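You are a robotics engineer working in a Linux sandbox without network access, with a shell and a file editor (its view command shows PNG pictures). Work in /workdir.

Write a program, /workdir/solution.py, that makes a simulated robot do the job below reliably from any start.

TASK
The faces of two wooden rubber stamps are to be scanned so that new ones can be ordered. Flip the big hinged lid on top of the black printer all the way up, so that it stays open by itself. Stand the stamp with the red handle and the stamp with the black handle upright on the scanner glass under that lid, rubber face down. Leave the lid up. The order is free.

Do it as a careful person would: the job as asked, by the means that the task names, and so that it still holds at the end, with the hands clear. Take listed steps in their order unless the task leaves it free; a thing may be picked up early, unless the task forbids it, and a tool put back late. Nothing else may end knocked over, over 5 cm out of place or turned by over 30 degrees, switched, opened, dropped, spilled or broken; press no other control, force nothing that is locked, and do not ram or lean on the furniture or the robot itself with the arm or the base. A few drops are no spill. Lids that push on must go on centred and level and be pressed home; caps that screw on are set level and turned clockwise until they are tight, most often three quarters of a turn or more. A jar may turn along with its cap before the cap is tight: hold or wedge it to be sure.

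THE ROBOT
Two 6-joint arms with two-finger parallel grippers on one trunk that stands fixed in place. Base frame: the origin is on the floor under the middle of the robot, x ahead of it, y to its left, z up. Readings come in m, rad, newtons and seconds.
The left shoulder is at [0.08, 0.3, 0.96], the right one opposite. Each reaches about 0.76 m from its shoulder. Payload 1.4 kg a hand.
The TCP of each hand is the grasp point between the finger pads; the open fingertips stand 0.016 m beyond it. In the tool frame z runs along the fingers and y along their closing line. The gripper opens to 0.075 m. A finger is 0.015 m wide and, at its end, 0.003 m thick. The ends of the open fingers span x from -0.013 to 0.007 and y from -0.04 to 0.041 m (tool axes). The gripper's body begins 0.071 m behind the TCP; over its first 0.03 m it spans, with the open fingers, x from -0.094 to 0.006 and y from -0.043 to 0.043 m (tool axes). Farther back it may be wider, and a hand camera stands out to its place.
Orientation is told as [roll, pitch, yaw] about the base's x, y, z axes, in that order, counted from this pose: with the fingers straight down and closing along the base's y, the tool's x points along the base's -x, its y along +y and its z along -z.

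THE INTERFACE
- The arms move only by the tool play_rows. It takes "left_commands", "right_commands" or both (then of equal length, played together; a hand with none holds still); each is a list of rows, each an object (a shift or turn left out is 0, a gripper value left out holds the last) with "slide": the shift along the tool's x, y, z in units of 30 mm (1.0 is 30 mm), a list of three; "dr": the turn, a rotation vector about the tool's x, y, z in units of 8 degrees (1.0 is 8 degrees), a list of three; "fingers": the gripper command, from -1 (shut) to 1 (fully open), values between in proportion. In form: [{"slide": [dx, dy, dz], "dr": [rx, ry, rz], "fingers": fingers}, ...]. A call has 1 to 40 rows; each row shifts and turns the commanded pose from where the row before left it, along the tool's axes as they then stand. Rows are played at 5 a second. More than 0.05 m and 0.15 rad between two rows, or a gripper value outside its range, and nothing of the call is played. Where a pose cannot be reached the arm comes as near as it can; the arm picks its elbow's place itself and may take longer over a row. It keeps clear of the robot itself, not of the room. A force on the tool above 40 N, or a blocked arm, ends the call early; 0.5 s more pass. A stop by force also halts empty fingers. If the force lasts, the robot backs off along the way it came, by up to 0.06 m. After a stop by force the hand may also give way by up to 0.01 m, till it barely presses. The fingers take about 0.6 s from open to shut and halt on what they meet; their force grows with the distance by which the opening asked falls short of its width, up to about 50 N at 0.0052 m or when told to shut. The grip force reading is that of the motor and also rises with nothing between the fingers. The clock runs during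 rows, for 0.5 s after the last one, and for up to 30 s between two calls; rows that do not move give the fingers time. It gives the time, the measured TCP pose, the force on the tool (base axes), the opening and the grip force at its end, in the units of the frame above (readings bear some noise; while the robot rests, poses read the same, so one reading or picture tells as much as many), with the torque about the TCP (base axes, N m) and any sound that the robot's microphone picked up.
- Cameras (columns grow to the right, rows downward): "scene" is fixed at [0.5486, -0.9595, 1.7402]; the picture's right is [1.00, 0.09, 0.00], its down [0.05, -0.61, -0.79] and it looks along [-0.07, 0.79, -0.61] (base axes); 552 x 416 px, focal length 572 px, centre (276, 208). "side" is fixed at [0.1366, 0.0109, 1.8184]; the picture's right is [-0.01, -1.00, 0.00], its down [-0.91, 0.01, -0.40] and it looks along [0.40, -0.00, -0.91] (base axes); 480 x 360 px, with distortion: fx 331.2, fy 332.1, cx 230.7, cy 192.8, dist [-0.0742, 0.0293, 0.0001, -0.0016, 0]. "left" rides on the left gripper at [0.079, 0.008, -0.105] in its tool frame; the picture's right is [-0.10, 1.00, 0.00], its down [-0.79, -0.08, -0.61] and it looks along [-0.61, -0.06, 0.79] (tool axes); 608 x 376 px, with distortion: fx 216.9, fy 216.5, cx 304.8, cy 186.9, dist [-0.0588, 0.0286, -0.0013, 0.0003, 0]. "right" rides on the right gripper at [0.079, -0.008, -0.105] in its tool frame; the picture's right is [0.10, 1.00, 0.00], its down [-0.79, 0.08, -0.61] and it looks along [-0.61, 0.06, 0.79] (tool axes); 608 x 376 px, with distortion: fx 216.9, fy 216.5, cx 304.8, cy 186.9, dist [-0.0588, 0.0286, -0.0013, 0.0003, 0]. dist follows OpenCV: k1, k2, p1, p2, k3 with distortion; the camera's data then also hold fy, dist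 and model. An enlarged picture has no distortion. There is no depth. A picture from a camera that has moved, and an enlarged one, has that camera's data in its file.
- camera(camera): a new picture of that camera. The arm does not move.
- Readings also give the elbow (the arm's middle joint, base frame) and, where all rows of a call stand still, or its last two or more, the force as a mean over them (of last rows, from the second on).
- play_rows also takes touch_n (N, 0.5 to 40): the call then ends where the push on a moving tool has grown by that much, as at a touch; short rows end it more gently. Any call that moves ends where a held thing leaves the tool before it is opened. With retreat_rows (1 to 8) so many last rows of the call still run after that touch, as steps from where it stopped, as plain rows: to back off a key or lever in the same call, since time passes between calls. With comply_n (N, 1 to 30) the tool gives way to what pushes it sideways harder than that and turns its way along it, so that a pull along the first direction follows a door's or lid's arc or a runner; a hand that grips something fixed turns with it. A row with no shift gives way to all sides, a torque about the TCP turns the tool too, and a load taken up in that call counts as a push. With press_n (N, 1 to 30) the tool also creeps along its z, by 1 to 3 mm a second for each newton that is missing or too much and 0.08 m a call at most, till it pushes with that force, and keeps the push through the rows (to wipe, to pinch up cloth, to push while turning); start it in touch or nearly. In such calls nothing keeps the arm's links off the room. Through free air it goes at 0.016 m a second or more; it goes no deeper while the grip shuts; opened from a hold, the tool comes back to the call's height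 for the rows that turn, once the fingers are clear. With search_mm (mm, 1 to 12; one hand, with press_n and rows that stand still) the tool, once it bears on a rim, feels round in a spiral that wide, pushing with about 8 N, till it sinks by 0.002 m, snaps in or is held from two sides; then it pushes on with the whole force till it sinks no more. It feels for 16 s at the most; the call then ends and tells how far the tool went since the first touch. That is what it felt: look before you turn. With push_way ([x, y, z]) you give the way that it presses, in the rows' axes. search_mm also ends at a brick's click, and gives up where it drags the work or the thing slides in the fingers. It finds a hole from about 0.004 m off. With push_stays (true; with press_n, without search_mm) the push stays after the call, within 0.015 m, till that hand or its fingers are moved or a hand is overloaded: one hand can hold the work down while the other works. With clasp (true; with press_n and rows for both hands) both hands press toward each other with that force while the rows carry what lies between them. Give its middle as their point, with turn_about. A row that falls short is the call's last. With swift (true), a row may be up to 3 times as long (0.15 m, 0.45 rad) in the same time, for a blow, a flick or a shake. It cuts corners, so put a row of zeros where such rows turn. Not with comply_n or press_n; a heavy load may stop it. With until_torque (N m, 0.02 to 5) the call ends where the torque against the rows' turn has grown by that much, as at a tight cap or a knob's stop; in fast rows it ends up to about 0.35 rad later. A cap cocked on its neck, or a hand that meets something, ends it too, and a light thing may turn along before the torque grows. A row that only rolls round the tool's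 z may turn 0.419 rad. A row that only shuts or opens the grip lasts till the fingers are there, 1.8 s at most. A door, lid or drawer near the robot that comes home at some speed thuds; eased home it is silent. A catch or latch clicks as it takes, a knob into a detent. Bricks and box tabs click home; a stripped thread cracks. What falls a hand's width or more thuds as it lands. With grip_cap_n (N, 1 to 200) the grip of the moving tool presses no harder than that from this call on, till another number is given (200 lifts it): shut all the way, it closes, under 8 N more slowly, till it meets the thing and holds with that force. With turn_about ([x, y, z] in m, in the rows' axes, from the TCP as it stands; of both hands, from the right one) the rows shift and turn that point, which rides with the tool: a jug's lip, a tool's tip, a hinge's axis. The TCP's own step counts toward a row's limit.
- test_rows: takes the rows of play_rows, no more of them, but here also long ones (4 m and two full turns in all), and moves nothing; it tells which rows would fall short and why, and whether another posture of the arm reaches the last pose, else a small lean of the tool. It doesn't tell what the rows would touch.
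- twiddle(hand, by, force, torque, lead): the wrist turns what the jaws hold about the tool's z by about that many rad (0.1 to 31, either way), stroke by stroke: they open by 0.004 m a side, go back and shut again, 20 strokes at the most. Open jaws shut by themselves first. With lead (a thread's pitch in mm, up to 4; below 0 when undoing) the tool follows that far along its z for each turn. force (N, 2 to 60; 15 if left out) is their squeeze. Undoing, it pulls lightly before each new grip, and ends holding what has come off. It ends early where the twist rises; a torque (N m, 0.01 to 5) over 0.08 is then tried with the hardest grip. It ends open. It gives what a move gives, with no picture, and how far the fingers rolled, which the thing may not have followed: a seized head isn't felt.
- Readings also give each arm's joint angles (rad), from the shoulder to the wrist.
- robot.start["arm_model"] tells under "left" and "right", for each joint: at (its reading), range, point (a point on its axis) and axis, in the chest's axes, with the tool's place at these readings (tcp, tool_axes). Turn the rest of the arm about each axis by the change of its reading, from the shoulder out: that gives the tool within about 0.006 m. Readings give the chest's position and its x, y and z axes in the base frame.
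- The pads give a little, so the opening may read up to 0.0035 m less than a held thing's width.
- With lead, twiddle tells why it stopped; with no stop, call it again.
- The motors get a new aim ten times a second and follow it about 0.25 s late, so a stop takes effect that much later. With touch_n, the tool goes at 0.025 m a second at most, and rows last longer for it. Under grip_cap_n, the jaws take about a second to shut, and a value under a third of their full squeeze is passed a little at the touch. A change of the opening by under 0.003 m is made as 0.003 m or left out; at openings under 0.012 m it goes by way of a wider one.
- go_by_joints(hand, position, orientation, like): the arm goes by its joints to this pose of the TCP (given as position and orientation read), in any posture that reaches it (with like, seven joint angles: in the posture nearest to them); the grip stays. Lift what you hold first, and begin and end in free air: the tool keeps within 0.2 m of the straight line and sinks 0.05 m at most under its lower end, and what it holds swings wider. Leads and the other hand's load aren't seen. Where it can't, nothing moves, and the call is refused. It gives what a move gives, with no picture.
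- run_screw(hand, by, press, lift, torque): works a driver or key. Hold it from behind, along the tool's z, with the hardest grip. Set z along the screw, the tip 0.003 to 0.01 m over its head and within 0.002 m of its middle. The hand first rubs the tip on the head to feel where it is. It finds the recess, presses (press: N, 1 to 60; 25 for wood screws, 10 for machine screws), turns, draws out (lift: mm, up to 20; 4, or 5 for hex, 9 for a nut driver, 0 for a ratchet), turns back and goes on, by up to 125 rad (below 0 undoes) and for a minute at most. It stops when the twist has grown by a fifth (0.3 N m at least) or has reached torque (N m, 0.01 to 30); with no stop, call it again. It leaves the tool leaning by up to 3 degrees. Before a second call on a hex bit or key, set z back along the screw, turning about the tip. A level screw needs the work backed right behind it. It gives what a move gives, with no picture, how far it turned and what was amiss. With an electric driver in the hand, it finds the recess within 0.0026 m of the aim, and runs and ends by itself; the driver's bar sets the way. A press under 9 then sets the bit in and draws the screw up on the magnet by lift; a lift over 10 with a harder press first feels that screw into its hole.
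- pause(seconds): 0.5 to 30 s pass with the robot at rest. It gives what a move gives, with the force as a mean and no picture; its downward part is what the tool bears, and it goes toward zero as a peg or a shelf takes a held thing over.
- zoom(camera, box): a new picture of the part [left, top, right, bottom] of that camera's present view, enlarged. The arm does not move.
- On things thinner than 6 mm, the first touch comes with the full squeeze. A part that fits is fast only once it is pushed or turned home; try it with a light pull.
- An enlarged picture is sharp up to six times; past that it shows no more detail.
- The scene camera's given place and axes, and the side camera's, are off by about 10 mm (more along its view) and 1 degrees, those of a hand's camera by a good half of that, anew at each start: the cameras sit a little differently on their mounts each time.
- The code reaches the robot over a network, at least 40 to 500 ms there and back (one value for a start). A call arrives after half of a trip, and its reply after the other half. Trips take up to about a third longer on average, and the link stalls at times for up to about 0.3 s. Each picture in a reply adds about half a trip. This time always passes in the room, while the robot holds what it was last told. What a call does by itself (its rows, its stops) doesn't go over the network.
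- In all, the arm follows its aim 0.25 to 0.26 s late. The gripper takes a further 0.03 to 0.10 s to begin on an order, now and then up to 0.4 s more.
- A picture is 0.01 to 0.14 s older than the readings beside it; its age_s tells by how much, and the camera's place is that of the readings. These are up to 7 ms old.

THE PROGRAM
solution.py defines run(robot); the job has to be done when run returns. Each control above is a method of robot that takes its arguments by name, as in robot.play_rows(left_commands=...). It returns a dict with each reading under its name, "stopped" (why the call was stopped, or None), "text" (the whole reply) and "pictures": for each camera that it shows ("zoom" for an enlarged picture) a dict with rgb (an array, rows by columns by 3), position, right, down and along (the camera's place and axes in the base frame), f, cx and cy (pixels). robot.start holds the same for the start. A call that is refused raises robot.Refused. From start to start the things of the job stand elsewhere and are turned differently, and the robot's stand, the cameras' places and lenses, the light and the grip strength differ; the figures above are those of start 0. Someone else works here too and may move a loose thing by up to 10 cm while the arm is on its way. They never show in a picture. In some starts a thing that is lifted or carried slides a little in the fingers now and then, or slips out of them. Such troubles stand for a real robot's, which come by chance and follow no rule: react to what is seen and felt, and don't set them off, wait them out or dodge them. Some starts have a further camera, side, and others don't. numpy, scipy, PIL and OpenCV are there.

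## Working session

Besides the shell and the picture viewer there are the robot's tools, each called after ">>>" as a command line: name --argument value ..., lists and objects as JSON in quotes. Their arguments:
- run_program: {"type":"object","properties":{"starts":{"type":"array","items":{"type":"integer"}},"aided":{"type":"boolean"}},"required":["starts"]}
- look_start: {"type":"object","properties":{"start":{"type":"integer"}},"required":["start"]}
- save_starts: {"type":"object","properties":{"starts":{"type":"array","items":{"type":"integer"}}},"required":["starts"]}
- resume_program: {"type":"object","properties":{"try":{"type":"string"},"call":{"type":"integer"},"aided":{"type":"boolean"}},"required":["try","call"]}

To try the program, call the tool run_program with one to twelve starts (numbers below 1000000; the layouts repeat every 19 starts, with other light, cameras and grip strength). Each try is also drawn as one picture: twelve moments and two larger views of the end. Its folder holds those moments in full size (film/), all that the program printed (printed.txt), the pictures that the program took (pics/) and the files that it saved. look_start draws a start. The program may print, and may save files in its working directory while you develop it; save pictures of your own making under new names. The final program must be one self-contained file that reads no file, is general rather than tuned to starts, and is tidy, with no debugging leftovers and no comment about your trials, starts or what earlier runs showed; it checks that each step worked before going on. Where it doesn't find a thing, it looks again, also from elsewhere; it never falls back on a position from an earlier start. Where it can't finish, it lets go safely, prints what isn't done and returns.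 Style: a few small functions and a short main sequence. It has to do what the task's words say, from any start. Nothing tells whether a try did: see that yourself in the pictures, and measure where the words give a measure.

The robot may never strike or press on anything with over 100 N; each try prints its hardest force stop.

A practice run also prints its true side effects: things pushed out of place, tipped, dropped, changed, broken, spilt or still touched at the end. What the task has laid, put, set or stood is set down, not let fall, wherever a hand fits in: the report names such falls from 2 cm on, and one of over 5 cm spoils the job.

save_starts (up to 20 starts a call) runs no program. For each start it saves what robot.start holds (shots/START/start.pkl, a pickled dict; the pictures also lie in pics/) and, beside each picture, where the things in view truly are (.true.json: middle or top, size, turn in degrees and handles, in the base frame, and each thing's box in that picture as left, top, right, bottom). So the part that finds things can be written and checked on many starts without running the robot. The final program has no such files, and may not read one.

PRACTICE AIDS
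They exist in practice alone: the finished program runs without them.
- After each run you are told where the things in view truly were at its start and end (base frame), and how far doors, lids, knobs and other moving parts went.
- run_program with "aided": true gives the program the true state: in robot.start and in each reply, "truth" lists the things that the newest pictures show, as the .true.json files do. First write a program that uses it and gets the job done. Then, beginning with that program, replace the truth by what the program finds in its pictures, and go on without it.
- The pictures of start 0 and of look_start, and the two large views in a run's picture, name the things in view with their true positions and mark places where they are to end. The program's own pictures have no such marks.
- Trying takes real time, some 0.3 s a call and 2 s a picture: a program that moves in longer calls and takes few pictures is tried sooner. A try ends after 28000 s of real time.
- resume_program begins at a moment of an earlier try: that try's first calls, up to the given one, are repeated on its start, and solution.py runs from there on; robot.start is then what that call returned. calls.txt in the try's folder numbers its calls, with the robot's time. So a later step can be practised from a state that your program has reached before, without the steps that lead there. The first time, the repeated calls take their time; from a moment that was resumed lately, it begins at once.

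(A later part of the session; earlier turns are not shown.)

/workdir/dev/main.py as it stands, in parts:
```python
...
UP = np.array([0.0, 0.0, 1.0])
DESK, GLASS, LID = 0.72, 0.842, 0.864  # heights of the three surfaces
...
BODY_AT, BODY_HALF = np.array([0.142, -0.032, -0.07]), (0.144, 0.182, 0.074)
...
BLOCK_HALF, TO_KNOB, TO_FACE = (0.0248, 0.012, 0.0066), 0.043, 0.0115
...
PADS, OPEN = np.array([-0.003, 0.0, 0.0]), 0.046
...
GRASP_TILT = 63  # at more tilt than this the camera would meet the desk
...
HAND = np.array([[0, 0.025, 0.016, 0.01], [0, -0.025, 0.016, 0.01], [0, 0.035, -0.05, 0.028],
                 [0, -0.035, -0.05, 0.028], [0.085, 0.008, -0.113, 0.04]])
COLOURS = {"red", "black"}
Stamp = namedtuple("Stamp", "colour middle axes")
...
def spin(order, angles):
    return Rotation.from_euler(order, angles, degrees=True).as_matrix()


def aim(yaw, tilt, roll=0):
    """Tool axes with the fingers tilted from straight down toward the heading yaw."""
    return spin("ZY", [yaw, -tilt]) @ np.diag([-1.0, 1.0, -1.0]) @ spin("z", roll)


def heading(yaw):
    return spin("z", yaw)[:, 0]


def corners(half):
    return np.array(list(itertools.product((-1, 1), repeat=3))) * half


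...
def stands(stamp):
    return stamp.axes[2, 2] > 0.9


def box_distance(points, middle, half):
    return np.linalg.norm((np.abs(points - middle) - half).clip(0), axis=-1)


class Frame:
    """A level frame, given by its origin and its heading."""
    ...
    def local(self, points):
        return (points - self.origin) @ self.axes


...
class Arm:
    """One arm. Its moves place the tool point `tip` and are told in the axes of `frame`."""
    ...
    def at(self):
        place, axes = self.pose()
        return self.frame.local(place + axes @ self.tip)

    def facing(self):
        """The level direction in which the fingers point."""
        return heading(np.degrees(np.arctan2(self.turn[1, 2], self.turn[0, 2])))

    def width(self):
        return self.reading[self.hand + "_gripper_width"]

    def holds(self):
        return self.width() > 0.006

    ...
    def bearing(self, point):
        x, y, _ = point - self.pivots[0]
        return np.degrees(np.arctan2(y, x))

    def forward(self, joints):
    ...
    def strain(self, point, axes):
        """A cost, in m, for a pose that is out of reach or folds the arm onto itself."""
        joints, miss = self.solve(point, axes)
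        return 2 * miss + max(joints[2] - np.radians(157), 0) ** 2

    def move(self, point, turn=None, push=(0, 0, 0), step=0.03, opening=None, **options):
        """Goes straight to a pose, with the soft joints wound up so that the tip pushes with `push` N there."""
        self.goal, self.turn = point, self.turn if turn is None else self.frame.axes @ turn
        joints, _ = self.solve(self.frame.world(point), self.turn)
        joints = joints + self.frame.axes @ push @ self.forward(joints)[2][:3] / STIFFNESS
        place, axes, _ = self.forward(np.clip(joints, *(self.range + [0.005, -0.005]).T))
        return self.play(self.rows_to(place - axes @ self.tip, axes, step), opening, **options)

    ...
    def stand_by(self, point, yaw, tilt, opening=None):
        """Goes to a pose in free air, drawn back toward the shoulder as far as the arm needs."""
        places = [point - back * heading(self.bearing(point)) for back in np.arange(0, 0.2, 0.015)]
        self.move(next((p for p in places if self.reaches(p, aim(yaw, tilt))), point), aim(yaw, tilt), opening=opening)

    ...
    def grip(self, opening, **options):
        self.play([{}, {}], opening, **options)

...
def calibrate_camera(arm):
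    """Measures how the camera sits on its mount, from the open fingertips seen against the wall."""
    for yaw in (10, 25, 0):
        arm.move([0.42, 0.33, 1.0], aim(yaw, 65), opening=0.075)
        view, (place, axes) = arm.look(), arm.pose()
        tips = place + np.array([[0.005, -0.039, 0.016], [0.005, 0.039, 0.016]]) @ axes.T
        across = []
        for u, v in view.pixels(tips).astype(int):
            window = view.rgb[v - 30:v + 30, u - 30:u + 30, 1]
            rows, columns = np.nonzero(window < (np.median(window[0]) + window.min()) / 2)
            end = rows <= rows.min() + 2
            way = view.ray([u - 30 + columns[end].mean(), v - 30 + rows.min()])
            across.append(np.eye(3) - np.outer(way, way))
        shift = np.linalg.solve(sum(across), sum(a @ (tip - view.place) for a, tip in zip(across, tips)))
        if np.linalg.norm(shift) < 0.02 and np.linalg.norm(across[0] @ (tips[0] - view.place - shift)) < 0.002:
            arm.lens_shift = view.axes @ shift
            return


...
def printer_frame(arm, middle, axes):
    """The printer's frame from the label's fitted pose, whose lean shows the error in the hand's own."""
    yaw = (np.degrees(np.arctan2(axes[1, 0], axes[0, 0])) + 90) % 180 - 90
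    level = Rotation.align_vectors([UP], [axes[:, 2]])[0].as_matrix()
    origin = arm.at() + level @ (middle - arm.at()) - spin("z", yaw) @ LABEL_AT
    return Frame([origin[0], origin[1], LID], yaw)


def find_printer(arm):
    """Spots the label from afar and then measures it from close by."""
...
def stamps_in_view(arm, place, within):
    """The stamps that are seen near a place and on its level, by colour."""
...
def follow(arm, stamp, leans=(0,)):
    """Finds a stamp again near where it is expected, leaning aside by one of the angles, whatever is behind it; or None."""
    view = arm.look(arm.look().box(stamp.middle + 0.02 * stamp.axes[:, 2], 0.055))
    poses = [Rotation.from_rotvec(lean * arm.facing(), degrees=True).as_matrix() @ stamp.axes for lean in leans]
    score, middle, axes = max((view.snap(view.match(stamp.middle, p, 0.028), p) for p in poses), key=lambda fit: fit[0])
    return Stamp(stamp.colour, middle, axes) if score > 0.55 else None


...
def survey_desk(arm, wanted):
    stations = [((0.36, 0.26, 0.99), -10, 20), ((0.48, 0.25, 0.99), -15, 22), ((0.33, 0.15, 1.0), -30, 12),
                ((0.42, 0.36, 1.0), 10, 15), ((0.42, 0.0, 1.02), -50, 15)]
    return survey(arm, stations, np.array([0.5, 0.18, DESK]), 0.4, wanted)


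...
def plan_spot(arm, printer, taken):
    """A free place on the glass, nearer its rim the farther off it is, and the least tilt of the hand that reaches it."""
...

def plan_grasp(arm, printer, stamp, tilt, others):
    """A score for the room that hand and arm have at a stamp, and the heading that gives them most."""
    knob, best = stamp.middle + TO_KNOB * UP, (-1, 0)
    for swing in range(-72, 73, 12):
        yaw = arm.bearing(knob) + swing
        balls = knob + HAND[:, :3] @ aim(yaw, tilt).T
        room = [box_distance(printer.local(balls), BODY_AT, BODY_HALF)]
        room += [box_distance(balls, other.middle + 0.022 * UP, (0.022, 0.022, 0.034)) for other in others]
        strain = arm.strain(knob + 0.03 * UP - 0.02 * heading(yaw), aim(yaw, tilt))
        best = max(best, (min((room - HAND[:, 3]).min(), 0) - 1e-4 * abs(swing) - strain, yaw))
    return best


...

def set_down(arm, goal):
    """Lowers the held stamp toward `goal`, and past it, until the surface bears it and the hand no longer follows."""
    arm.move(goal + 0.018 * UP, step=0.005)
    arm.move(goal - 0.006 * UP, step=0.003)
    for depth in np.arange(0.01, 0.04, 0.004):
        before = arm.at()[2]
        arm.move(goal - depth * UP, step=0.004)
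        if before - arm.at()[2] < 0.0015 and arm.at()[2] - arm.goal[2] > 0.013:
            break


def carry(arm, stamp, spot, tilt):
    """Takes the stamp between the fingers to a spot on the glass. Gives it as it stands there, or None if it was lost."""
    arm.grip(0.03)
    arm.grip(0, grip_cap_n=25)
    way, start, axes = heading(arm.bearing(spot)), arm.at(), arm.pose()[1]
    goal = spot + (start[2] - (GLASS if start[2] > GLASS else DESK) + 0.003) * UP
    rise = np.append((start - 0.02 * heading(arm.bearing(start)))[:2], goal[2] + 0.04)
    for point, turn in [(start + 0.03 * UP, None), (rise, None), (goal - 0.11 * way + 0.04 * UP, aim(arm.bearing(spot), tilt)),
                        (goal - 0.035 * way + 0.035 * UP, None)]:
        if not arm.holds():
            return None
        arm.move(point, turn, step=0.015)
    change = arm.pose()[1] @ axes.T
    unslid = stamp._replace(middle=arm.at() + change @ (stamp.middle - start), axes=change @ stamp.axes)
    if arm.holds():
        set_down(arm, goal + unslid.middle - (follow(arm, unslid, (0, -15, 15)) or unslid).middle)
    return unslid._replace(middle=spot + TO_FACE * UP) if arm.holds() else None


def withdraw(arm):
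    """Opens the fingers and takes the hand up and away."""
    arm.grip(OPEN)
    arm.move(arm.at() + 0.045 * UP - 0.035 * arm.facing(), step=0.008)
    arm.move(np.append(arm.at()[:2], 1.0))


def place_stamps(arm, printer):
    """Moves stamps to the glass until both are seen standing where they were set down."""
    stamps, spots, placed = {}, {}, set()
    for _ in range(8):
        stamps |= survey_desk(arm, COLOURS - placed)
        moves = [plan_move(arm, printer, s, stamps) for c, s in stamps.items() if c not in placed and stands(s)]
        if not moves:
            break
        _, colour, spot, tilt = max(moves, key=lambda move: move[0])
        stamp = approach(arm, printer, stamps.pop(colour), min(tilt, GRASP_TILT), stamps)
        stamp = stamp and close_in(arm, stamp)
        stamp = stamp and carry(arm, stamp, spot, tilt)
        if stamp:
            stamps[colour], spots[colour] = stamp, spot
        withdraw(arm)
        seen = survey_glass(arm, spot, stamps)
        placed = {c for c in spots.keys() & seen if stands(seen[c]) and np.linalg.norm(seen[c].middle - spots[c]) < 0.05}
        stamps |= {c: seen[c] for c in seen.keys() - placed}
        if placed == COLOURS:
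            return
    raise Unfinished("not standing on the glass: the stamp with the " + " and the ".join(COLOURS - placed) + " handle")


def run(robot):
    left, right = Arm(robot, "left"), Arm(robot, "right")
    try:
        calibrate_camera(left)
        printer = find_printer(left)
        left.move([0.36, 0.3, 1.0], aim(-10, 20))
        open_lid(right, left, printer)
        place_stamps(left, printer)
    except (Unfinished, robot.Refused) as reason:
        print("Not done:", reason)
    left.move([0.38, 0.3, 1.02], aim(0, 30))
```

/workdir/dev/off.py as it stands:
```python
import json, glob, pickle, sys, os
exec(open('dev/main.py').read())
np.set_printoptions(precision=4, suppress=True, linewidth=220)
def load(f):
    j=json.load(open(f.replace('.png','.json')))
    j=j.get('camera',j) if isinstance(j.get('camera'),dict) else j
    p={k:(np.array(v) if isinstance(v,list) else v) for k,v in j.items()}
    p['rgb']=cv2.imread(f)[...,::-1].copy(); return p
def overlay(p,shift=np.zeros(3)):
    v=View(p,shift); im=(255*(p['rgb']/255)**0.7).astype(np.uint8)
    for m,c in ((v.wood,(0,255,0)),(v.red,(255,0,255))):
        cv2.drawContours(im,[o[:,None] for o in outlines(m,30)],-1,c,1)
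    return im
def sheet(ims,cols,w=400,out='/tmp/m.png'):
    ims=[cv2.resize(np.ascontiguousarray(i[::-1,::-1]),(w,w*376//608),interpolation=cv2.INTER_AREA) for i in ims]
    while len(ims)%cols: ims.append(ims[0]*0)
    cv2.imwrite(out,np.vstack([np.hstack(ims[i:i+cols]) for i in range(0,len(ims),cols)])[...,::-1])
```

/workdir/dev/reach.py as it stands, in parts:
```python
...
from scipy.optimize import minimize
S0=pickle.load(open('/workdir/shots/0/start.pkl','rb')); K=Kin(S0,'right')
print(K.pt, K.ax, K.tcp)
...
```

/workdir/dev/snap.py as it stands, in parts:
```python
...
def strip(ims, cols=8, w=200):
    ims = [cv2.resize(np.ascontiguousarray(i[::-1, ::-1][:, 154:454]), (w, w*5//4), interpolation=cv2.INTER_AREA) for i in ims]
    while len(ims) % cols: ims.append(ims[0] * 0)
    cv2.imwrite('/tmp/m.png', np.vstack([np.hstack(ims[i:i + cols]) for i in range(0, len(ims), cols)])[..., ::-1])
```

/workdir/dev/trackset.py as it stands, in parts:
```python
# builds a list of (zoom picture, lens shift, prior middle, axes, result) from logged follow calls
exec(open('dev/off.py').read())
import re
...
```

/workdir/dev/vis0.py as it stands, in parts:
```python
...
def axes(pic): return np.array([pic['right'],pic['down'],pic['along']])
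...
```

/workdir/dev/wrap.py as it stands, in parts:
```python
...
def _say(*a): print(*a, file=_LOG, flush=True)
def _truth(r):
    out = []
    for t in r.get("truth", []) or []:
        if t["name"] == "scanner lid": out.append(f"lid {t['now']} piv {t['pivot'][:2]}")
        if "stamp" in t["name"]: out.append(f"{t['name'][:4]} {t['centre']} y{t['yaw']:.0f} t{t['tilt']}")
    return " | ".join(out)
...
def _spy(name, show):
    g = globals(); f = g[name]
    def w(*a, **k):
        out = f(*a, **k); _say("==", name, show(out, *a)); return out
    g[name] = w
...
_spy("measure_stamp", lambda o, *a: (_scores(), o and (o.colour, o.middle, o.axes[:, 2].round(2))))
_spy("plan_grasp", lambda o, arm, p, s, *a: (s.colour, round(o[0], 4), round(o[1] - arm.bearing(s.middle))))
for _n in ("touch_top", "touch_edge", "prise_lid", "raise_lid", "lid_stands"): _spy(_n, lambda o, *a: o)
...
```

```bash
cd /workdir; sed -i 's/if np.linalg.norm(shift) < 0.02 and/if np.linalg.norm(shift) < 0.04 and/' dev/main.py; cp dev/main.py dev/main_v11.py; cp dev/main.py solution.py
grep -h "== measure_stamp" runs/04[1-8]*/log.txt | grep -v None | python -c "
import sys,re
n=0;l=0
for s in sys.stdin:
    z=float(re.findall(r'[-\d.]+',s.split('array')[-1])[-1]); n+=1
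    if z<0.9: l+=1; print(s.strip())
print(n,l)"
python - <<'E'
s=open('/workdir/dev/main.py').read()
def rep(a,b):
    global s
    assert s.count(a)==1,(s.count(a),a)
    s=s.replace(a,b)
rep('''def box_distance(''','''def knob(stamp):
    return stamp.middle + TO_KNOB * stamp.axes[:, 2]


def box_distance(''')
a=s.index('def plan_grasp('); b=s.index('def set_down(')
s=s[:a]+'''def roomiest(arm, printer, point, turns, others):
    """A score for the room that hand and arm have at a point, and the turn that gives them most; earlier ones go first."""
    scores = []
    for rank, turn in enumerate(turns):
        balls = point + HAND[:, :3] @ turn.T
        room = [box_distance(printer.local(balls), BODY_AT, BODY_HALF)]
        room += [box_distance(balls, other.middle + 0.022 * UP, (0.022, 0.022, 0.034)) for other in others]
        scores.append(min((room - HAND[:, 3]).min(), 0) - 6e-4 * rank - arm.strain(point - 0.03 * turn[:, 2] + 0.015 * UP, turn))
    return max(scores), turns[np.argmax(scores)]


def plan_grasp(arm, printer, stamp, tilt, others):
    """A score for taking a standing or a lying stamp by its knob, and the tool's axes for it."""
    if stands(stamp):
        turns = [aim(arm.bearing(knob(stamp)) + swing, tilt) for swing in sorted(range(-72, 73, 12), key=abs)]
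    else:
        turns = [aim(yaw_of(stamp.axes[:, 2]), -back, roll) for roll in (0, 180) for back in (40, 30)]
    return roomiest(arm, printer, knob(stamp), turns, others)


def plan_move(arm, printer, stamp, stamps):
    """A score for taking this stamp next, with its colour, its spot on the glass and the hand's tilt there."""
    others = [other for other in stamps.values() if other is not stamp]
    spot, tilt = plan_spot(arm, printer, [other.middle - TO_FACE * UP for other in others if other.middle[2] > GLASS])
    return plan_grasp(arm, printer, stamp, min(tilt, GRASP_TILT), others)[0], stamp.colour, spot, tilt


def approach(arm, printer, stamp, tilt, others):
    """Looks at a stamp from above, then takes the open hand to just short of it. Gives the stamp, or None if it can't."""
    yaw, place = arm.bearing(stamp.middle), stamp.middle
    arm.stand_by(place + 0.15 * UP - 0.02 * heading(yaw), yaw, 25, opening=0.06)
    seen = stamps_in_view(arm, place, 0.15)
    stamp = seen.pop(stamp.colour, None)
    if not stamp or np.linalg.norm(stamp.middle - place) > 0.05:
        return None
    score, turn = plan_grasp(arm, printer, stamp, tilt, (others | seen).values())
    if score < -0.015 and not stands(stamp):
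        return None
    before = knob(stamp) + 0.03 * UP - 0.02 * heading(yaw_of(turn[:, 2]))
    arrived = arm.move(before + (0.06 if stands(stamp) else 0.11) * UP, turn) and arm.move(before, step=0.015)
    return stamp if arrived else None


def close_in(arm, stamp):
    """Brings the open fingers round a stamp's knob, looking again at every step. Gives the stamp, or None."""
    goal, standing = arm.goal, stands(stamp)
    for slack in (0, 1, 1, 1.3, 1.6, 2):
        stamp = follow(arm, stamp)
        if not stamp or stands(stamp) != standing:
            return None
        miss = knob(stamp) - (0.001 * UP if standing else 0.008 * arm.turn[:, 2]) - arm.at()
        if np.linalg.norm(miss @ arm.turn / [0.0035, 0.003, 0.006]) < slack:
            return stamp
        goal = goal + miss
        arm.move(goal + 0.03 * UP - 0.02 * arm.facing(), step=0.015, opening=OPEN)
        arm.move(goal, step=0.01)
    return None


def pinch(arm):
    arm.grip(0.03)
    arm.grip(0, grip_cap_n=25)


'''+s[b:]
rep('''def carry(arm, stamp, spot, tilt):
    """Takes the stamp between the fingers to a spot on the glass. Gives it as it stands there, or None if it was lost."""
    arm.grip(0.03)
    arm.grip(0, grip_cap_n=25)
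''','''def stand_up(arm, printer, stamp, others):
    """Takes the lying stamp between the fingers and stands it on its face where its block lay."""
    pinch(arm)
    lean = np.degrees(np.arccos(stamp.axes[2, 2]))
    upright = Rotation.from_rotvec(min(lean, 100) * np.cross(UP, arm.facing()), degrees=True).as_matrix() @ arm.turn
    goal = np.append(stamp.middle[:2], arm.at()[2] + TO_KNOB)
    turns = [spin("z", swing) @ upright for swing in sorted(range(-135, 136, 15), key=abs)]
    turn = roomiest(arm, printer, goal, turns, others)[1]
    for point, turn in (arm.at() + 0.12 * UP, None), (goal + 0.08 * UP, turn):
        if not arm.holds() or not arm.move(point, turn, step=0.015):
            break
    if arm.holds():
        set_down(arm, goal)


def carry(arm, stamp, spot, tilt):
    """Takes the stamp between the fingers to a spot on the glass. Gives it as it stands there, or None if it was lost."""
    pinch(arm)
''')
rep('''if c not in placed and stands(s)]''','''if c not in placed]''')
rep('''        stamp = stamp and carry(arm, stamp, spot, tilt)
        if stamp:
            stamps[colour], spots[colour] = stamp, spot
''','''        if stamp and not stands(stamp):
            stand_up(arm, printer, stamp, stamps.values())
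        elif stamp and (stamp := carry(arm, stamp, spot, tilt)):
            stamps[colour], spots[colour] = stamp, spot
''')
rep('''def corners(half):''','''def yaw_of(way):
    return np.degrees(np.arctan2(way[1], way[0]))


def corners(half):''')
rep('''heading(np.degrees(np.arctan2(self.turn[1, 2], self.turn[0, 2])))''','''heading(yaw_of(self.turn[:, 2]))''')
rep('''        x, y, _ = point - self.pivots[0]
        return np.degrees(np.arctan2(y, x))
''','''        return yaw_of(point - self.pivots[0])
''')
rep('''(np.degrees(np.arctan2(axes[1, 0], axes[0, 0])) + 90)''','''(yaw_of(axes[:, 0]) + 90)''')
open('/workdir/dev/main.py','w').write(s)
E
cat > /tmp/t31.py <<'E'
exec(open('dev/off.py').read())
class R: start=pickle.load(open('shots/0/start.pkl','rb'))
arm=Arm(R,'left'); printer=Frame([0.54,-0.12,LID],0)
for xy in [(0.38,0.1),(0.4,0.3),(0.5,0.2),(0.58,0.33),(0.58,0.15),(0.45,-0.02)]:
    row=[]
    for yaw in range(0,360,30):
        st=Stamp('red',np.array([*xy,DESK+0.012]),spin('z',yaw+90)@spin('x',90))
        sc,turn=plan_grasp(arm,printer,st,60,[])
        arm.turn=turn
        up=Rotation.from_rotvec(90*np.cross(UP,arm.facing()),degrees=True).as_matrix()
        assert (up@st.axes[:,2])[2]>0.99
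        sw=sorted(range(-135,136,15),key=abs)
        turns=[spin('z',a)@up@turn for a in sw]
        s2,t2=roomiest(arm,printer,np.append(xy,DESK+0.055),turns,[])
        row.append('%s%3d/%3d@%4d'%('r' if turn[2,0]<0 else ' ',-1000*sc,-1000*s2,sw[[t is t2 for t in turns].index(True)]))
    print(xy,'|'.join(row))
E
python /tmp/t31.py
```

```text
179 0
(0.38, 0.1)  116/  0@   0|   0/  0@   0|   0/  0@ -15|   0/  3@ -45|r  1/  4@ -60|r  1/  6@  75|r  1/  3@  45|   0/  2@  30|   0/  0@   0|   0/  0@   0| 166/  0@   0| 142/  1@ -30
(0.4, 0.3)  104/  3@ -45| 175/  1@  15|   0/  0@   0|   0/  0@ -15|   0/  3@ -45|r  1/  3@ -45|r  1/  6@ -90|r  1/  3@  45|   0/  3@  45|   0/  1@  15|   0/  0@   0| 174/  0@ -15
(0.5, 0.2)  191/  0@   0| 147/  0@   0|r 36/  0@   0|   0/  0@ -15|   0/  3@ -45|r  1/  5@ -75|r  1/  6@  75|r  1/  3@  45|   0/  1@  15|r  6/  0@   0| 136/  0@   0| 188/  0@   0
(0.58, 0.33)  279/  0@   0| 256/  0@   0|r149/  0@   0|r 26/  0@ -15|   0/  3@ -45|r  1/  5@ -75|r  1/  7@-105|r  1/  6@  75|   0/  3@  45|r  1/  2@  30|r111/  0@   0| 243/  0@   0
(0.58, 0.15)  301/  0@   0|r231/  1@  15|r 81/  0@ -15|   0/  3@ -45|r  1/  4@ -60|r  1/  6@ -90|r  1/  7@  90|r  1/  4@  60|   0/  2@  30|r128/  0@   0| 247/  0@   0| 304/  0@   0
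(0.45, -0.02)  215/  0@   0|r 85/  0@   0|   4/  1@ -30|   0/  3@ -45|r  1/  6@ -90|r  1/  7@  90|r  1/  4@  60|   0/  2@  30|r 67/  0@   0|r176/  0@ -15| 255/  0@   0| 272/  0@   0
```

```bash
cd /workdir; python - <<'E'
s=open('/workdir/dev/main.py').read()
a=s.index('def stand_up('); b=s.index('def carry(')
s=s[:a]+'''def stand_up(arm, printer, stamp, others):
    """Stands the lying stamp between the fingers on its face. If its knob points away from the arm, it is only turned round."""
    pinch(arm)
    start, handle = arm.at(), stamp.axes[:, 2]
    if arm.facing() @ handle > 0:
        goal, turns = start, [aim(arm.bearing(start) + swing, 10) for swing in (110, -110, 95, -95)]
    else:
        righting = Rotation.from_rotvec(min(np.arccos(handle[2]), 1.75) * np.cross(UP, arm.facing())).as_matrix()
        goal = np.append(stamp.middle[:2], start[2] + TO_KNOB)
        turns = [spin("z", swing) @ righting @ arm.turn for swing in sorted(range(-135, 136, 15), key=abs)]
    for point, turn in (start + 0.12 * UP, None), (goal + 0.08 * UP, roomiest(arm, printer, goal, turns, others)[1]):
        if arm.holds():
            arm.move(point, turn, step=0.015)
    if arm.holds():
        set_down(arm, goal)


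'''+s[b:]
old='''        turns = [aim(yaw_of(stamp.axes[:, 2]), -back, roll) for roll in (0, 180) for back in (40, 30)]
'''
new='''        turns = [aim(yaw_of(stamp.axes[:, 2]), *lean) for lean in [(-40, 0), (-30, 0), (-40, 180), (-30, 180), (10, 0)]]
'''
assert old in s
s=s.replace(old,new)
open('/workdir/dev/main.py','w').write(s)
E
cat > /tmp/t31.py <<'E'
exec(open('dev/off.py').read())
class R: start=pickle.load(open('shots/0/start.pkl','rb'))
arm=Arm(R,'left'); printer=Frame([0.54,-0.12,LID],0)
for xy in [(0.38,0.1),(0.4,0.3),(0.5,0.2),(0.58,0.33),(0.58,0.15),(0.45,-0.02),(0.66,0.2)]:
    row=[]
    for yaw in range(0,360,30):
        st=Stamp('red',np.array([*xy,DESK+0.012]),spin('z',yaw+90)@spin('x',90))
        sc,turn=plan_grasp(arm,printer,st,60,[])
        arm.turn=turn
        if arm.facing()@st.axes[:,2]>0:
            sw=(110,-110,95,-95); turns=[aim(arm.bearing(knob(st))+a,10) for a in sw]; k='t'; g=knob(st)
        else:
            up=Rotation.from_rotvec(90*np.cross(UP,arm.facing()),degrees=True).as_matrix()
            sw=sorted(range(-135,136,15),key=abs); turns=[spin('z',a)@up@turn for a in sw]; k='r' if turn[2,0]<0 else ' '; g=np.append(xy,DESK+0.055)
        s2,t2=roomiest(arm,printer,g,turns,[])
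        row.append('%s%3d/%2d@%4d'%(k,-1000*sc,-1000*s2,sw[[t is t2 for t in turns].index(True)]))
    print(xy,'|'.join(row))
E
python /tmp/t31.py
```

```text
(0.38, 0.1) t  2/ 0@ 110|   0/ 0@   0|   0/ 0@ -15|   0/ 3@ -45|r  1/ 4@ -60|r  1/ 6@  75|r  1/ 3@  45|   0/ 2@  30|   0/ 0@   0|   0/ 0@   0|t  2/ 0@ 110|t  2/ 0@ 110
(0.4, 0.3) t  2/ 0@ 110|t  2/ 0@ 110|   0/ 0@   0|   0/ 0@ -15|   0/ 3@ -45|r  1/ 3@ -45|r  1/ 6@ -90|r  1/ 3@  45|   0/ 3@  45|   0/ 1@  15|   0/ 0@   0|t  2/ 0@ 110
(0.5, 0.2) t  2/ 0@ 110|t  2/ 0@ 110|t  2/ 0@ 110|   0/ 0@ -15|   0/ 3@ -45|r  1/ 5@ -75|r  1/ 6@  75|r  1/ 3@  45|   0/ 1@  15|t  2/ 0@ 110|t  2/ 0@-110|t  2/ 0@ 110
(0.58, 0.33) t 46/46@-110|t 40/40@ 110|t 16/24@  95|t  2/ 0@ 110|   0/ 3@ -45|r  1/ 5@ -75|r  1/ 7@-105|r  1/ 6@  75|   0/ 3@  45|r  1/ 2@  30|t  9/16@  95|t 37/40@ 110
(0.58, 0.15) t 76/83@-110|t 62/61@ 110|t 35/34@ 110|   0/ 3@ -45|r  1/ 4@ -60|r  1/ 6@ -90|r  1/ 7@  90|r  1/ 4@  60|   0/ 2@  30|t 37/36@-110|t 63/68@-110|t 77/84@-110
(0.45, -0.02) t  2/17@  95|t  2/ 4@  95|t  2/ 0@ 110|   0/ 3@ -45|r  1/ 6@ -90|r  1/ 7@  90|r  1/ 4@  60|   0/ 2@  30|t  2/ 0@ 110|t  2/ 1@  95|t  9/25@  95|t 13/31@  95
(0.66, 0.2) t185/191@-110|t172/171@-110|t149/141@  95|r110/43@ -45|   0/ 5@ -75|r  1/17@-105|r  1/20@-135|r  1/22@  75|  54/ 4@  60|t138/136@ -95|t165/159@-110|t182/186@  95
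```

```bash
cd /workdir; python - <<'E'
s=open('/workdir/dev/main.py').read()
old='''        goal, turns = start, [aim(arm.bearing(start) + swing, 10) for swing in (110, -110, 95, -95)]
    else:
        righting = Rotation.from_rotvec(min(np.arccos(handle[2]), 1.75) * np.cross(UP, arm.facing())).as_matrix()
        goal = np.append(stamp.middle[:2], start[2] + TO_KNOB)
        turns = [spin("z", swing) @ righting @ arm.turn for swing in sorted(range(-135, 136, 15), key=abs)]
'''
new='''        goal, righting = start, np.eye(3)
        swings = arm.bearing(start) - yaw_of(handle) + np.array([110, -110, 90, -90, 70, -70])
    else:
        goal, swings = np.append(stamp.middle[:2], start[2] + TO_KNOB), sorted(range(-135, 136, 15), key=abs)
        righting = Rotation.from_rotvec(min(np.arccos(handle[2]), 1.75) * np.cross(UP, arm.facing())).as_matrix()
    turns = [spin("z", swing) @ righting @ arm.turn for swing in swings]
'''
assert old in s
s=s.replace(old,new).replace("(-30, 180), (10, 0)]]","(-30, 180), (10, 0), (35, 0)]]")
open('/workdir/dev/main.py','w').write(s)
w=open('/workdir/dev/wrap.py').read()
w=w.replace('(s.colour, round(o[0], 4), round(o[1] - arm.bearing(s.middle)))','(s.colour, round(float(o[0]), 4), "head", round(yaw_of(o[1][:, 2]) - arm.bearing(s.middle)), "tilt", round(np.degrees(np.arccos(-o[1][2, 2]))))')
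w+='_spy("stand_up", lambda o, a, *_: a.width())\n'
open('/workdir/dev/wrap.py','w').write(w)
open('/workdir/dev/drop.py','w').write('''

def run(robot):
    arm = Arm(robot, "left"); rng = np.random.default_rng(int(1e4 * robot.start["left_position"][0] + 1e5 * robot.start["left_position"][2]))
    calibrate_camera(arm); printer = find_printer(arm); arm.move([0.36, 0.3, 1.0], aim(-10, 20))
    for k in range(ROUNDS):
        stamps = survey_desk(arm, COLOURS)
        _say("#### round", k, {c: stands(s) for c, s in stamps.items()}, _truth(robot.camera(camera="scene")))
        if not stamps: break
        lying = [c for c, s in stamps.items() if not stands(s)]
        colour = rng.choice(lying) if lying else rng.choice(list(stamps))
        stamp = approach(arm, printer, stamps.pop(colour), 55, stamps)
        stamp = stamp and close_in(arm, stamp)
        if stamp and not stands(stamp):
            stand_up(arm, printer, stamp, stamps.values())
        elif stamp:
            pinch(arm); p = arm.at()
            arm.move(p + 0.1 * UP, step=0.015)
            q = np.r_[0.6 * p[:2] + 0.4 * np.array([0.47, 0.24]), p[2]]
            if NATURAL: arm.move(q + 0.15 * UP)
            else: arm.move(q + 0.03 * UP, aim(arm.bearing(q) + rng.uniform(-50, 50), *[(5, 0), (45, 50), (45, -50), (15, 30), (15, -30)][rng.integers(5)]))
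            arm.grip(0.06); _say("#### dropped", colour)
        withdraw(arm)
    _say("#### end", _truth(robot.camera(camera="scene")))
''')
E
(cat dev/main.py dev/wrap.py dev/drop.py; echo "ROUNDS, NATURAL = 10, True") > solution.py
```

```text
(no output)
```

>>> run_program --starts '[2500,2501]' --aided true

```text
start 2500: the program ran to its end; ended at 296 s after 276 calls; force stops 0; side effects: paid stamp tipped; paid stamp was dropped, not set down; true copy stamp was dropped, not set down; printer lid was not taken as far as it goes; paid stamp was let fall 14 cm into its place; true copy stamp was let fall 13 cm into its place; picture: runs/052_start2500/film.png
truly, at the start (base frame, m): scanner lid middle [0.664, -0.07, 0.855], turned to -0.0 degrees (shut 0.0, open 88.0); paid stamp middle [0.436, 0.152, 0.754], turned 44.0 degrees; scanner glass top [0.663, -0.07, 0.842], turned -90.0 degrees; true copy stamp middle [0.389, 0.297, 0.754], turned 48.0 degrees; printer power key middle [0.561, -0.254, 0.864], slid to -0.0 (shut 0.0, open 0.002); printer copy key middle [0.587, -0.254, 0.864], slid to -0.0 (shut 0.0, open 0.002); printer test page key middle [0.613, -0.254, 0.864], slid to -0.0 (shut 0.0, open 0.002); handwritten note middle [0.545, -0.404, 0.75], its own corners [[0.452, -0.452, 0.75], [0.626, -0.471, 0.75], [0.638, -0.356, 0.75], [0.464, -0.338, 0.75]], 100% lying open; printer head cleaning key middle [0.639, -0.254, 0.864], slid to -0.0 (shut 0.0, open 0.002); printer output flap middle [0.535, -0.102, 0.787], turned to 0.0 degrees (shut 0.0, open 88.0); paper slip middle [0.424, -0.095, 0.72], its own corners [[0.415, -0.145, 0.72], [0.474, -0.08, 0.72], [0.434, -0.044, 0.72], [0.375, -0.109, 0.72]], 100%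 lying open; usb lead middle [0.544, -0.543, 0.768]; power strip switch middle [0.667, -0.431, 0.783], turned to 12.0 degrees (shut -12.0, open 12.0); paper cassette middle [0.609, -0.102, 0.734], slid to 0.0 (shut 0.0, open 0.165); wad of copy paper middle [0.623, -0.102, 0.733], turned -90.0 degrees; printer plug middle [0.711, -0.421, 0.784], turned 12.0 degrees
truly, at the end (base frame, m): scanner lid middle [0.664, -0.07, 0.855], turned to -0.0 degrees (shut 0.0, open 88.0); paid stamp middle [0.437, 0.296, 0.737], turned -7.0 degrees; scanner glass top [0.663, -0.07, 0.842], turned -90.0 degrees; true copy stamp middle [0.396, 0.281, 0.754], turned 116.0 degrees; printer power key middle [0.561, -0.254, 0.864], slid to -0.0 (shut 0.0, open 0.002); printer copy key middle [0.587, -0.254, 0.864], slid to -0.0 (shut 0.0, open 0.002); printer test page key middle [0.613, -0.254, 0.864], slid to -0.0 (shut 0.0, open 0.002); handwritten note middle [0.545, -0.404, 0.75], its own corners [[0.452, -0.452, 0.75], [0.626, -0.471, 0.75], [0.638, -0.356, 0.75], [0.464, -0.338, 0.75]], 100% lying open; printer head cleaning key middle [0.639, -0.254, 0.864], slid to -0.0 (shut 0.0, open 0.002); printer output flap middle [0.535, -0.102, 0.787], turned to 0.0 degrees (shut 0.0, open 88.0); paper slip middle [0.424, -0.095, 0.72], its own corners [[0.415, -0.145, 0.72], [0.474, -0.08, 0.72], [0.434, -0.044, 0.72], [0.375, -0.109, 0.72]], 100% lying open; usb lead middle [0.544, -0.543, 0.768]; power strip switch middle [0.667, -0.431, 0.783], turned to 12.0 degrees (shut -12.0, open 12.0); paper cassette middle [0.609, -0.102, 0.734], slid to 0.0 (shut 0.0, open 0.165); wad of copy paper middle [0.623, -0.102, 0.733], turned -90.0 degrees; printer plug middle [0.711, -0.421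, 0.784], turned 12.0 degrees
truly, parts that move: scanner lid turns from 0 (shut) to 88 (open) degrees: -0 at the start, -0 to -0 on the way, -0 at the end; printer power key slides from 0 (shut) to 2 (open) mm: -0 at the start, -0 to -0 on the way, -0 at the end; printer copy key slides from 0 (shut) to 2 (open) mm: -0 at the start, -0 to -0 on the way, -0 at the end; printer test page key slides from 0 (shut) to 2 (open) mm: -0 at the start, -0 to -0 on the way, -0 at the end; printer head cleaning key slides from 0 (shut) to 2 (open) mm: -0 at the start, -0 to -0 on the way, -0 at the end; printer output flap turns from 0 (shut) to 88 (open) degrees: 0 at the start, 0 to 0 on the way, 0 at the end; power strip switch turns from -12 (shut) to 12 (open) degrees: 12 at the start, 12 to 12 on the way, 12 at the end; paper cassette slides from 0 (shut) to 165 (open) mm: 0 at the start, 0 to 0 on the way, 0 at the end

start 2501: the program ran to its end; ended at 184 s after 169 calls; force stops 0; side effects: paid stamp tipped; true copy stamp tipped; true copy stamp on the floor; true copy stamp was dropped, not set down; paid stamp was dropped, not set down; printer lid was not taken as far as it goes; picture: runs/052_start2501/film.png
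truly, at the start (base frame, m): scanner lid middle [0.614, -0.07, 0.855], turned to -0.0 degrees (shut 0.0, open 88.0); paid stamp middle [0.348, 0.164, 0.754], turned -153.0 degrees; scanner glass top [0.613, -0.07, 0.842], turned -90.0 degrees; true copy stamp middle [0.504, 0.362, 0.754], turned -147.0 degrees; printer power key middle [0.511, -0.254, 0.864], slid to -0.0 (shut 0.0, open 0.002); printer copy key middle [0.537, -0.254, 0.864], slid to -0.0 (shut 0.0, open 0.002); printer test page key middle [0.563, -0.254, 0.864], slid to -0.0 (shut 0.0, open 0.002); handwritten note middle [0.495, -0.404, 0.75], its own corners [[0.402, -0.452, 0.75], [0.576, -0.471, 0.75], [0.588, -0.356, 0.75], [0.414, -0.338, 0.75]], 100% lying open; printer head cleaning key middle [0.589, -0.254, 0.864], slid to -0.0 (shut 0.0, open 0.002); printer output flap middle [0.485, -0.102, 0.787], turned to 0.0 degrees (shut 0.0, open 88.0); paper slip middle [0.374, -0.095, 0.72], its own corners [[0.365, -0.145, 0.72], [0.424, -0.08, 0.72], [0.384, -0.044, 0.72], [0.325, -0.109, 0.72]], 100% lying open; power strip switch middle [0.617, -0.431, 0.783], turned to 12.0 degrees (shut -12.0, open 12.0); usb lead middle [0.494, -0.543, 0.768]; paper cassette middle [0.559, -0.102, 0.734], slid to 0.0 (shut 0.0, open 0.165); printer plug middle [0.661, -0.421, 0.784], turned 12.0 degrees; wad of copy paper middle [0.573, -0.102, 0.733], turned -90.0 degrees
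truly, at the end (base frame, m): scanner lid middle [0.614, -0.07, 0.855], turned to -0.0 degrees (shut 0.0, open 88.0); paid stamp middle [0.356, 0.273, 0.739], turned -32.0 degrees; scanner glass top [0.613, -0.07, 0.842], turned -90.0 degrees; true copy stamp middle [-0.295, 0.403, 0.016], turned -64.0 degrees; printer power key middle [0.511, -0.254, 0.864], slid to -0.0 (shut 0.0, open 0.002); printer copy key middle [0.537, -0.254, 0.864], slid to -0.0 (shut 0.0, open 0.002); printer test page key middle [0.563, -0.254, 0.864], slid to -0.0 (shut 0.0, open 0.002); handwritten note middle [0.495, -0.404, 0.75], its own corners [[0.402, -0.452, 0.75], [0.576, -0.471, 0.75], [0.588, -0.356, 0.75], [0.414, -0.338, 0.75]], 100% lying open; printer head cleaning key middle [0.589, -0.254, 0.864], slid to -0.0 (shut 0.0, open 0.002); printer output flap middle [0.485, -0.102, 0.787], turned to 0.0 degrees (shut 0.0, open 88.0); paper slip middle [0.374, -0.095, 0.72], its own corners [[0.365, -0.145, 0.72], [0.424, -0.08, 0.72], [0.384, -0.044, 0.72], [0.325, -0.109, 0.72]], 100% lying open; power strip switch middle [0.617, -0.431, 0.783], turned to 12.0 degrees (shut -12.0, open 12.0); usb lead middle [0.494, -0.543, 0.768]; paper cassette middle [0.559, -0.102, 0.734], slid to 0.0 (shut 0.0, open 0.165); printer plug middle [0.661, -0.421, 0.784], turned 12.0 degrees; wad of copy paper middle [0.573, -0.102, 0.733], turned -90.0 degrees
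truly, parts that move: scanner lid turns from 0 (shut) to 88 (open) degrees: -0 at the start, -0 to -0 on the way, -0 at the end; printer power key slides from 0 (shut) to 2 (open) mm: -0 at the start, -0 to -0 on the way, -0 at the end; printer copy key slides from 0 (shut) to 2 (open) mm: -0 at the start, -0 to -0 on the way, -0 at the end; printer test page key slides from 0 (shut) to 2 (open) mm: -0 at the start, -0 to -0 on the way, -0 at the end; printer head cleaning key slides from 0 (shut) to 2 (open) mm: -0 at the start, -0 to -0 on the way, -0 at the end; printer output flap turns from 0 (shut) to 88 (open) degrees: 0 at the start, 0 to 0 on the way, 0 at the end; power strip switch turns from -12 (shut) to 12 (open) degrees: 12 at the start, 12 to 12 on the way, 12 at the end; paper cassette slides from 0 (shut) to 165 (open) mm: 0 at the start, 0 to 0 on the way, 0 at the end
```

```bash
cd /workdir; cp dev/main_v11.py solution.py; cat > dev/dl.sh <<'E'
for d in runs/$1_*; do echo $d; grep -E "^####|== (plan_grasp|approach False|close_in False|stand_up)|OUT-OF|force" $d/log.txt | sed -E 's/lid [-0-9.]+ piv \[[^]]*\] \| //' | cut -c1-175; done
E
sh dev/dl.sh 052
```

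```text
runs/052_start2500
#### round 0 {'black': np.True_, 'red': np.True_} paid [0.436, 0.152, 0.754] y44 t0 | true [0.389, 0.297, 0.754] y48 t0
== plan_grasp ('black', -0.003, 'head', -35, 'tilt', 55)
#### dropped black
#### round 1 {'black': np.True_, 'red': np.True_} paid [0.436, 0.152, 0.754] y44 t0 | true [0.4, 0.281, 0.754] y112 t0
== plan_grasp ('red', -0.0, 'head', 0, 'tilt', 55)
#### dropped red
#### round 2 {'black': np.True_, 'red': np.False_} paid [0.437, 0.296, 0.737] y-7 t104 | true [0.396, 0.281, 0.754] y116 t0
== approach False
#### round 3 {'black': np.True_, 'red': np.False_} paid [0.437, 0.296, 0.737] y-7 t104 | true [0.396, 0.281, 0.754] y116 t0
== approach False
#### round 4 {'black': np.True_, 'red': np.False_} paid [0.437, 0.296, 0.737] y-7 t104 | true [0.396, 0.281, 0.754] y116 t0
== approach False
#### round 5 {'black': np.True_, 'red': np.False_} paid [0.437, 0.296, 0.737] y-7 t104 | true [0.396, 0.281, 0.754] y116 t0
== approach False
#### round 6 {'black': np.True_, 'red': np.False_} paid [0.437, 0.296, 0.737] y-7 t104 | true [0.396, 0.281, 0.754] y116 t0
== approach False
#### round 7 {'black': np.True_, 'red': np.False_} paid [0.437, 0.296, 0.737] y-7 t104 | true [0.396, 0.281, 0.754] y116 t0
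== approach False
#### round 8 {'black': np.True_, 'red': np.False_} paid [0.437, 0.296, 0.737] y-7 t104 | true [0.396, 0.281, 0.754] y116 t0
== approach False
#### round 9 {'black': np.True_, 'red': np.False_} paid [0.437, 0.296, 0.737] y-7 t104 | true [0.396, 0.281, 0.754] y116 t0
== approach False
#### end paid [0.437, 0.296, 0.737] y-7 t104 | true [0.396, 0.281, 0.754] y116 t0
runs/052_start2501
#### round 0 {'black': np.True_, 'red': np.True_} paid [0.348, 0.164, 0.754] y-153 t0 | true [0.504, 0.362, 0.754] y-147 t0
== plan_grasp ('black', -0.0, 'head', 0, 'tilt', 55)
#### dropped black
#### round 1 {'red': np.True_} paid [0.348, 0.164, 0.754] y-153 t0 | true [-0.295, 0.403, 0.016] y-64 t91
== plan_grasp ('red', -0.0031, 'head', -36, 'tilt', 55)
#### dropped red
#### round 2 {'red': np.True_} paid [0.374, 0.218, 0.754] y149 t0 | true [-0.295, 0.403, 0.016] y-64 t91
== plan_grasp ('red', -0.003, 'head', -36, 'tilt', 55)
#### dropped red
#### round 3 {'red': np.True_} paid [0.404, 0.229, 0.754] y151 t0 | true [-0.295, 0.403, 0.016] y-64 t91
== plan_grasp ('red', -0.0024, 'head', -24, 'tilt', 55)
#### dropped red
#### round 4 {} paid [0.356, 0.273, 0.739] y-32 t110 | true [-0.295, 0.403, 0.016] y-64 t91
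#### end paid [0.356, 0.273, 0.739] y-32 t110 | true [-0.295, 0.403, 0.016] y-64 t91
```

```bash
cd /workdir; awk '/round 2/{f=1} f' runs/052_start2500/log.txt | grep "^==" | head -8 | cut -c1-160; awk '/dropped red/{n++} n==3' runs/052_start2501/log.txt | grep "^==" | cut -c1-160 | head -30; python - <<'E'
exec(open('dev/off.py').read())
a=sorted(glob.glob('runs/052_start2500/pics/*.png'))[-8:-1]
b=[f for f in sorted(glob.glob('runs/052_start2501/pics/*.png'))[-22:-1] if 'scene' not in f]
print([f[-12:] for f in a],[f[-12:] for f in b])
sheet([overlay(load(f)) for f in a if 'scene' not in f]+[overlay(load(f)) for f in b[-14:]],5,w=300)
E
```

```text
== measure_stamp ([0.58, 0.52], None)
== measure_stamp ([0.47, 0.29], None)
== approach False
== measure_stamp ([0.89], ('black', array([0.4001, 0.2628, 0.7457]), array([-0.04,  0.07,  1.  ])))
== measure_stamp ([0.72, 0.54], ('black', array([0.5692, 0.2469, 0.5667]), array([-0.2 , -0.04,  0.98])))
== measure_stamp ([0.36, 0.32], None)
== measure_stamp ([0.39, 0.37], None)
== measure_stamp ([0.86], ('black', array([0.4196, 0.2729, 0.748 ]), array([-0.06,  0.05,  1.  ])))
== measure_stamp ([0.75, 0.62], None)
== measure_stamp ([0.57, 0.57], None)
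== measure_stamp ([], None)
== measure_stamp ([0.59, 0.59], None)
== measure_stamp ([0.58, 0.58], None)
== survey_desk {}
['295_zoom.png', '296_zoom.png', '297_zoom.png', '98_scene.png', '300_left.png', '301_zoom.png', '302_zoom.png'] ['148_zoom.png', '151_left.png', '152_zoom.png', '155_left.png', '156_zoom.png', '160_left.png', '161_zoom.png', '164_left.png', '165_zoom.png', '177_left.png', '178_zoom.png', '180_left.png', '182_left.png', '183_zoom.png', '186_left.png', '187_zoom.png', '189_left.png', '190_zoom.png', '191_zoom.png']
```

View /tmp/m.png

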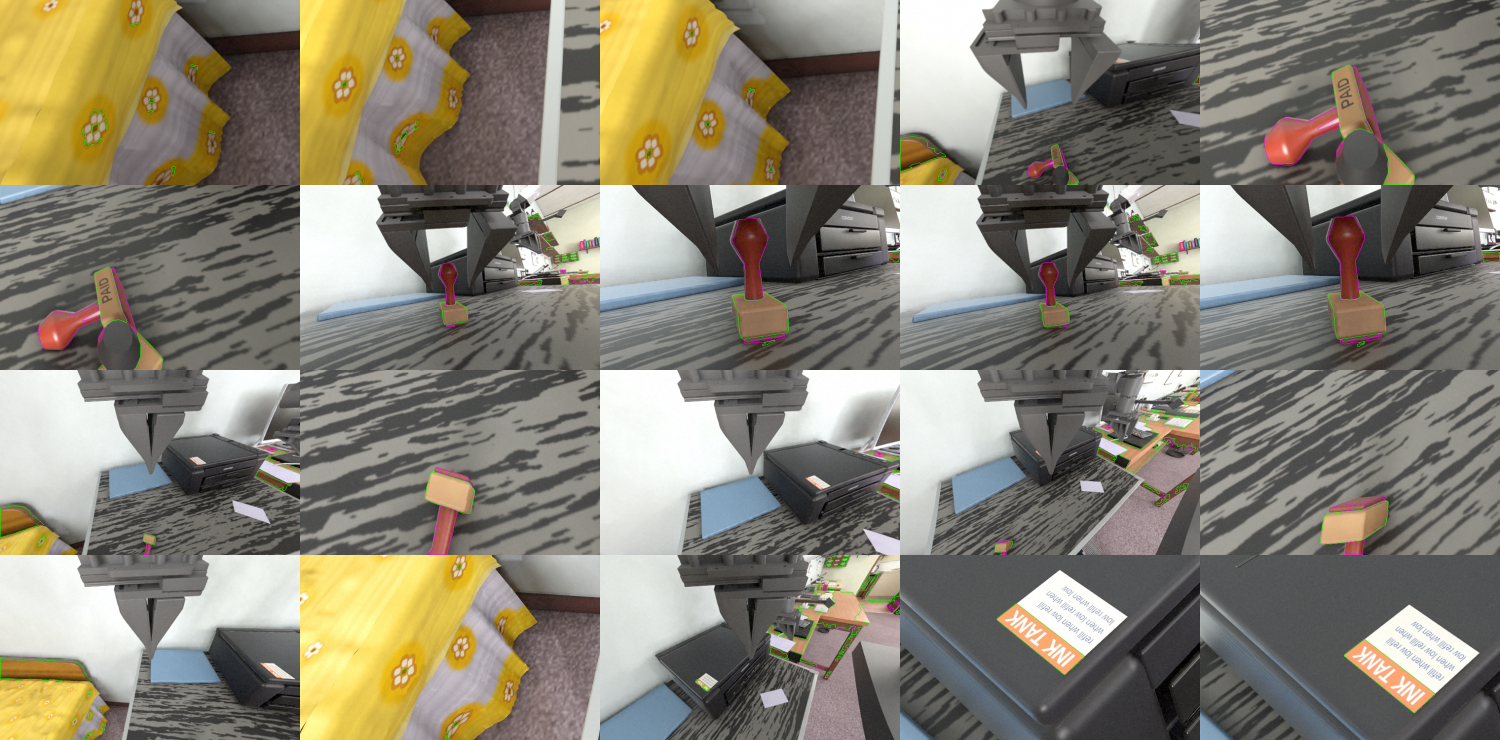

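```bash
cd /workdir; python - <<'E'
s=open('/workdir/dev/main.py').read()
def rep(a,b):
    global s
    assert s.count(a)==1,(s.count(a),a)
    s=s.replace(a,b)
rep('''    stations = [((0.36, 0.26, 0.99), -10, 20), ((0.48, 0.25, 0.99), -15, 22), ((0.33, 0.15, 1.0), -30, 12),
                ((0.42, 0.36, 1.0), 10, 15), ((0.42, 0.0, 1.02), -50, 15)]''','''    stations = [((0.36, 0.26, 0.99), -10, 20), ((0.48, 0.25, 0.99), -15, 22), ((0.33, 0.15, 1.0), -30, 12),
                ((0.34, 0.27, 0.96), -8, 0), ((0.42, 0.36, 1.0), 10, 15), ((0.42, 0.0, 1.02), -50, 15)]''')
rep("heading(yaw), yaw, 25, opening=0.06)","heading(yaw), yaw, 25 if stands(stamp) else 12, opening=0.06)")
open('/workdir/dev/main.py','w').write(s)
d=open('/workdir/dev/drop.py').read()
d=d.replace("q = np.r_[0.6 * p[:2] + 0.4 * np.array([0.47, 0.24]), p[2]]","""while True:
                q = np.r_[rng.uniform(0.41, 0.54), rng.uniform(0.17, 0.32), p[2]]
                if all(np.linalg.norm((q - s.middle)[:2]) > 0.11 for s in stamps.values()): break""")
d=d.replace("rng.choice(list(stamps))","(last if k and last in stamps else rng.choice(list(stamps)))\n        last = colour")
d=d.replace("arm.move(q + 0.03 * UP, aim(","arm.move(q + 0.1 * UP); arm.move(q + 0.005 * UP, aim(").replace("if NATURAL: arm.move(q + 0.15 * UP)\n            else: ","")
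d=d.replace("[(5, 0), (45, 50), (45, -50), (15, 30), (15, -30)][rng.integers(5)]","[(0, 0), (30, 55), (30, -55), (10, 30), (10, -30)][rng.integers(5)]")
open('/workdir/dev/drop.py','w').write(d)
E
(cat dev/main.py dev/wrap.py dev/drop.py; echo "ROUNDS = 14") > solution.py
```

```text
(no output)
```

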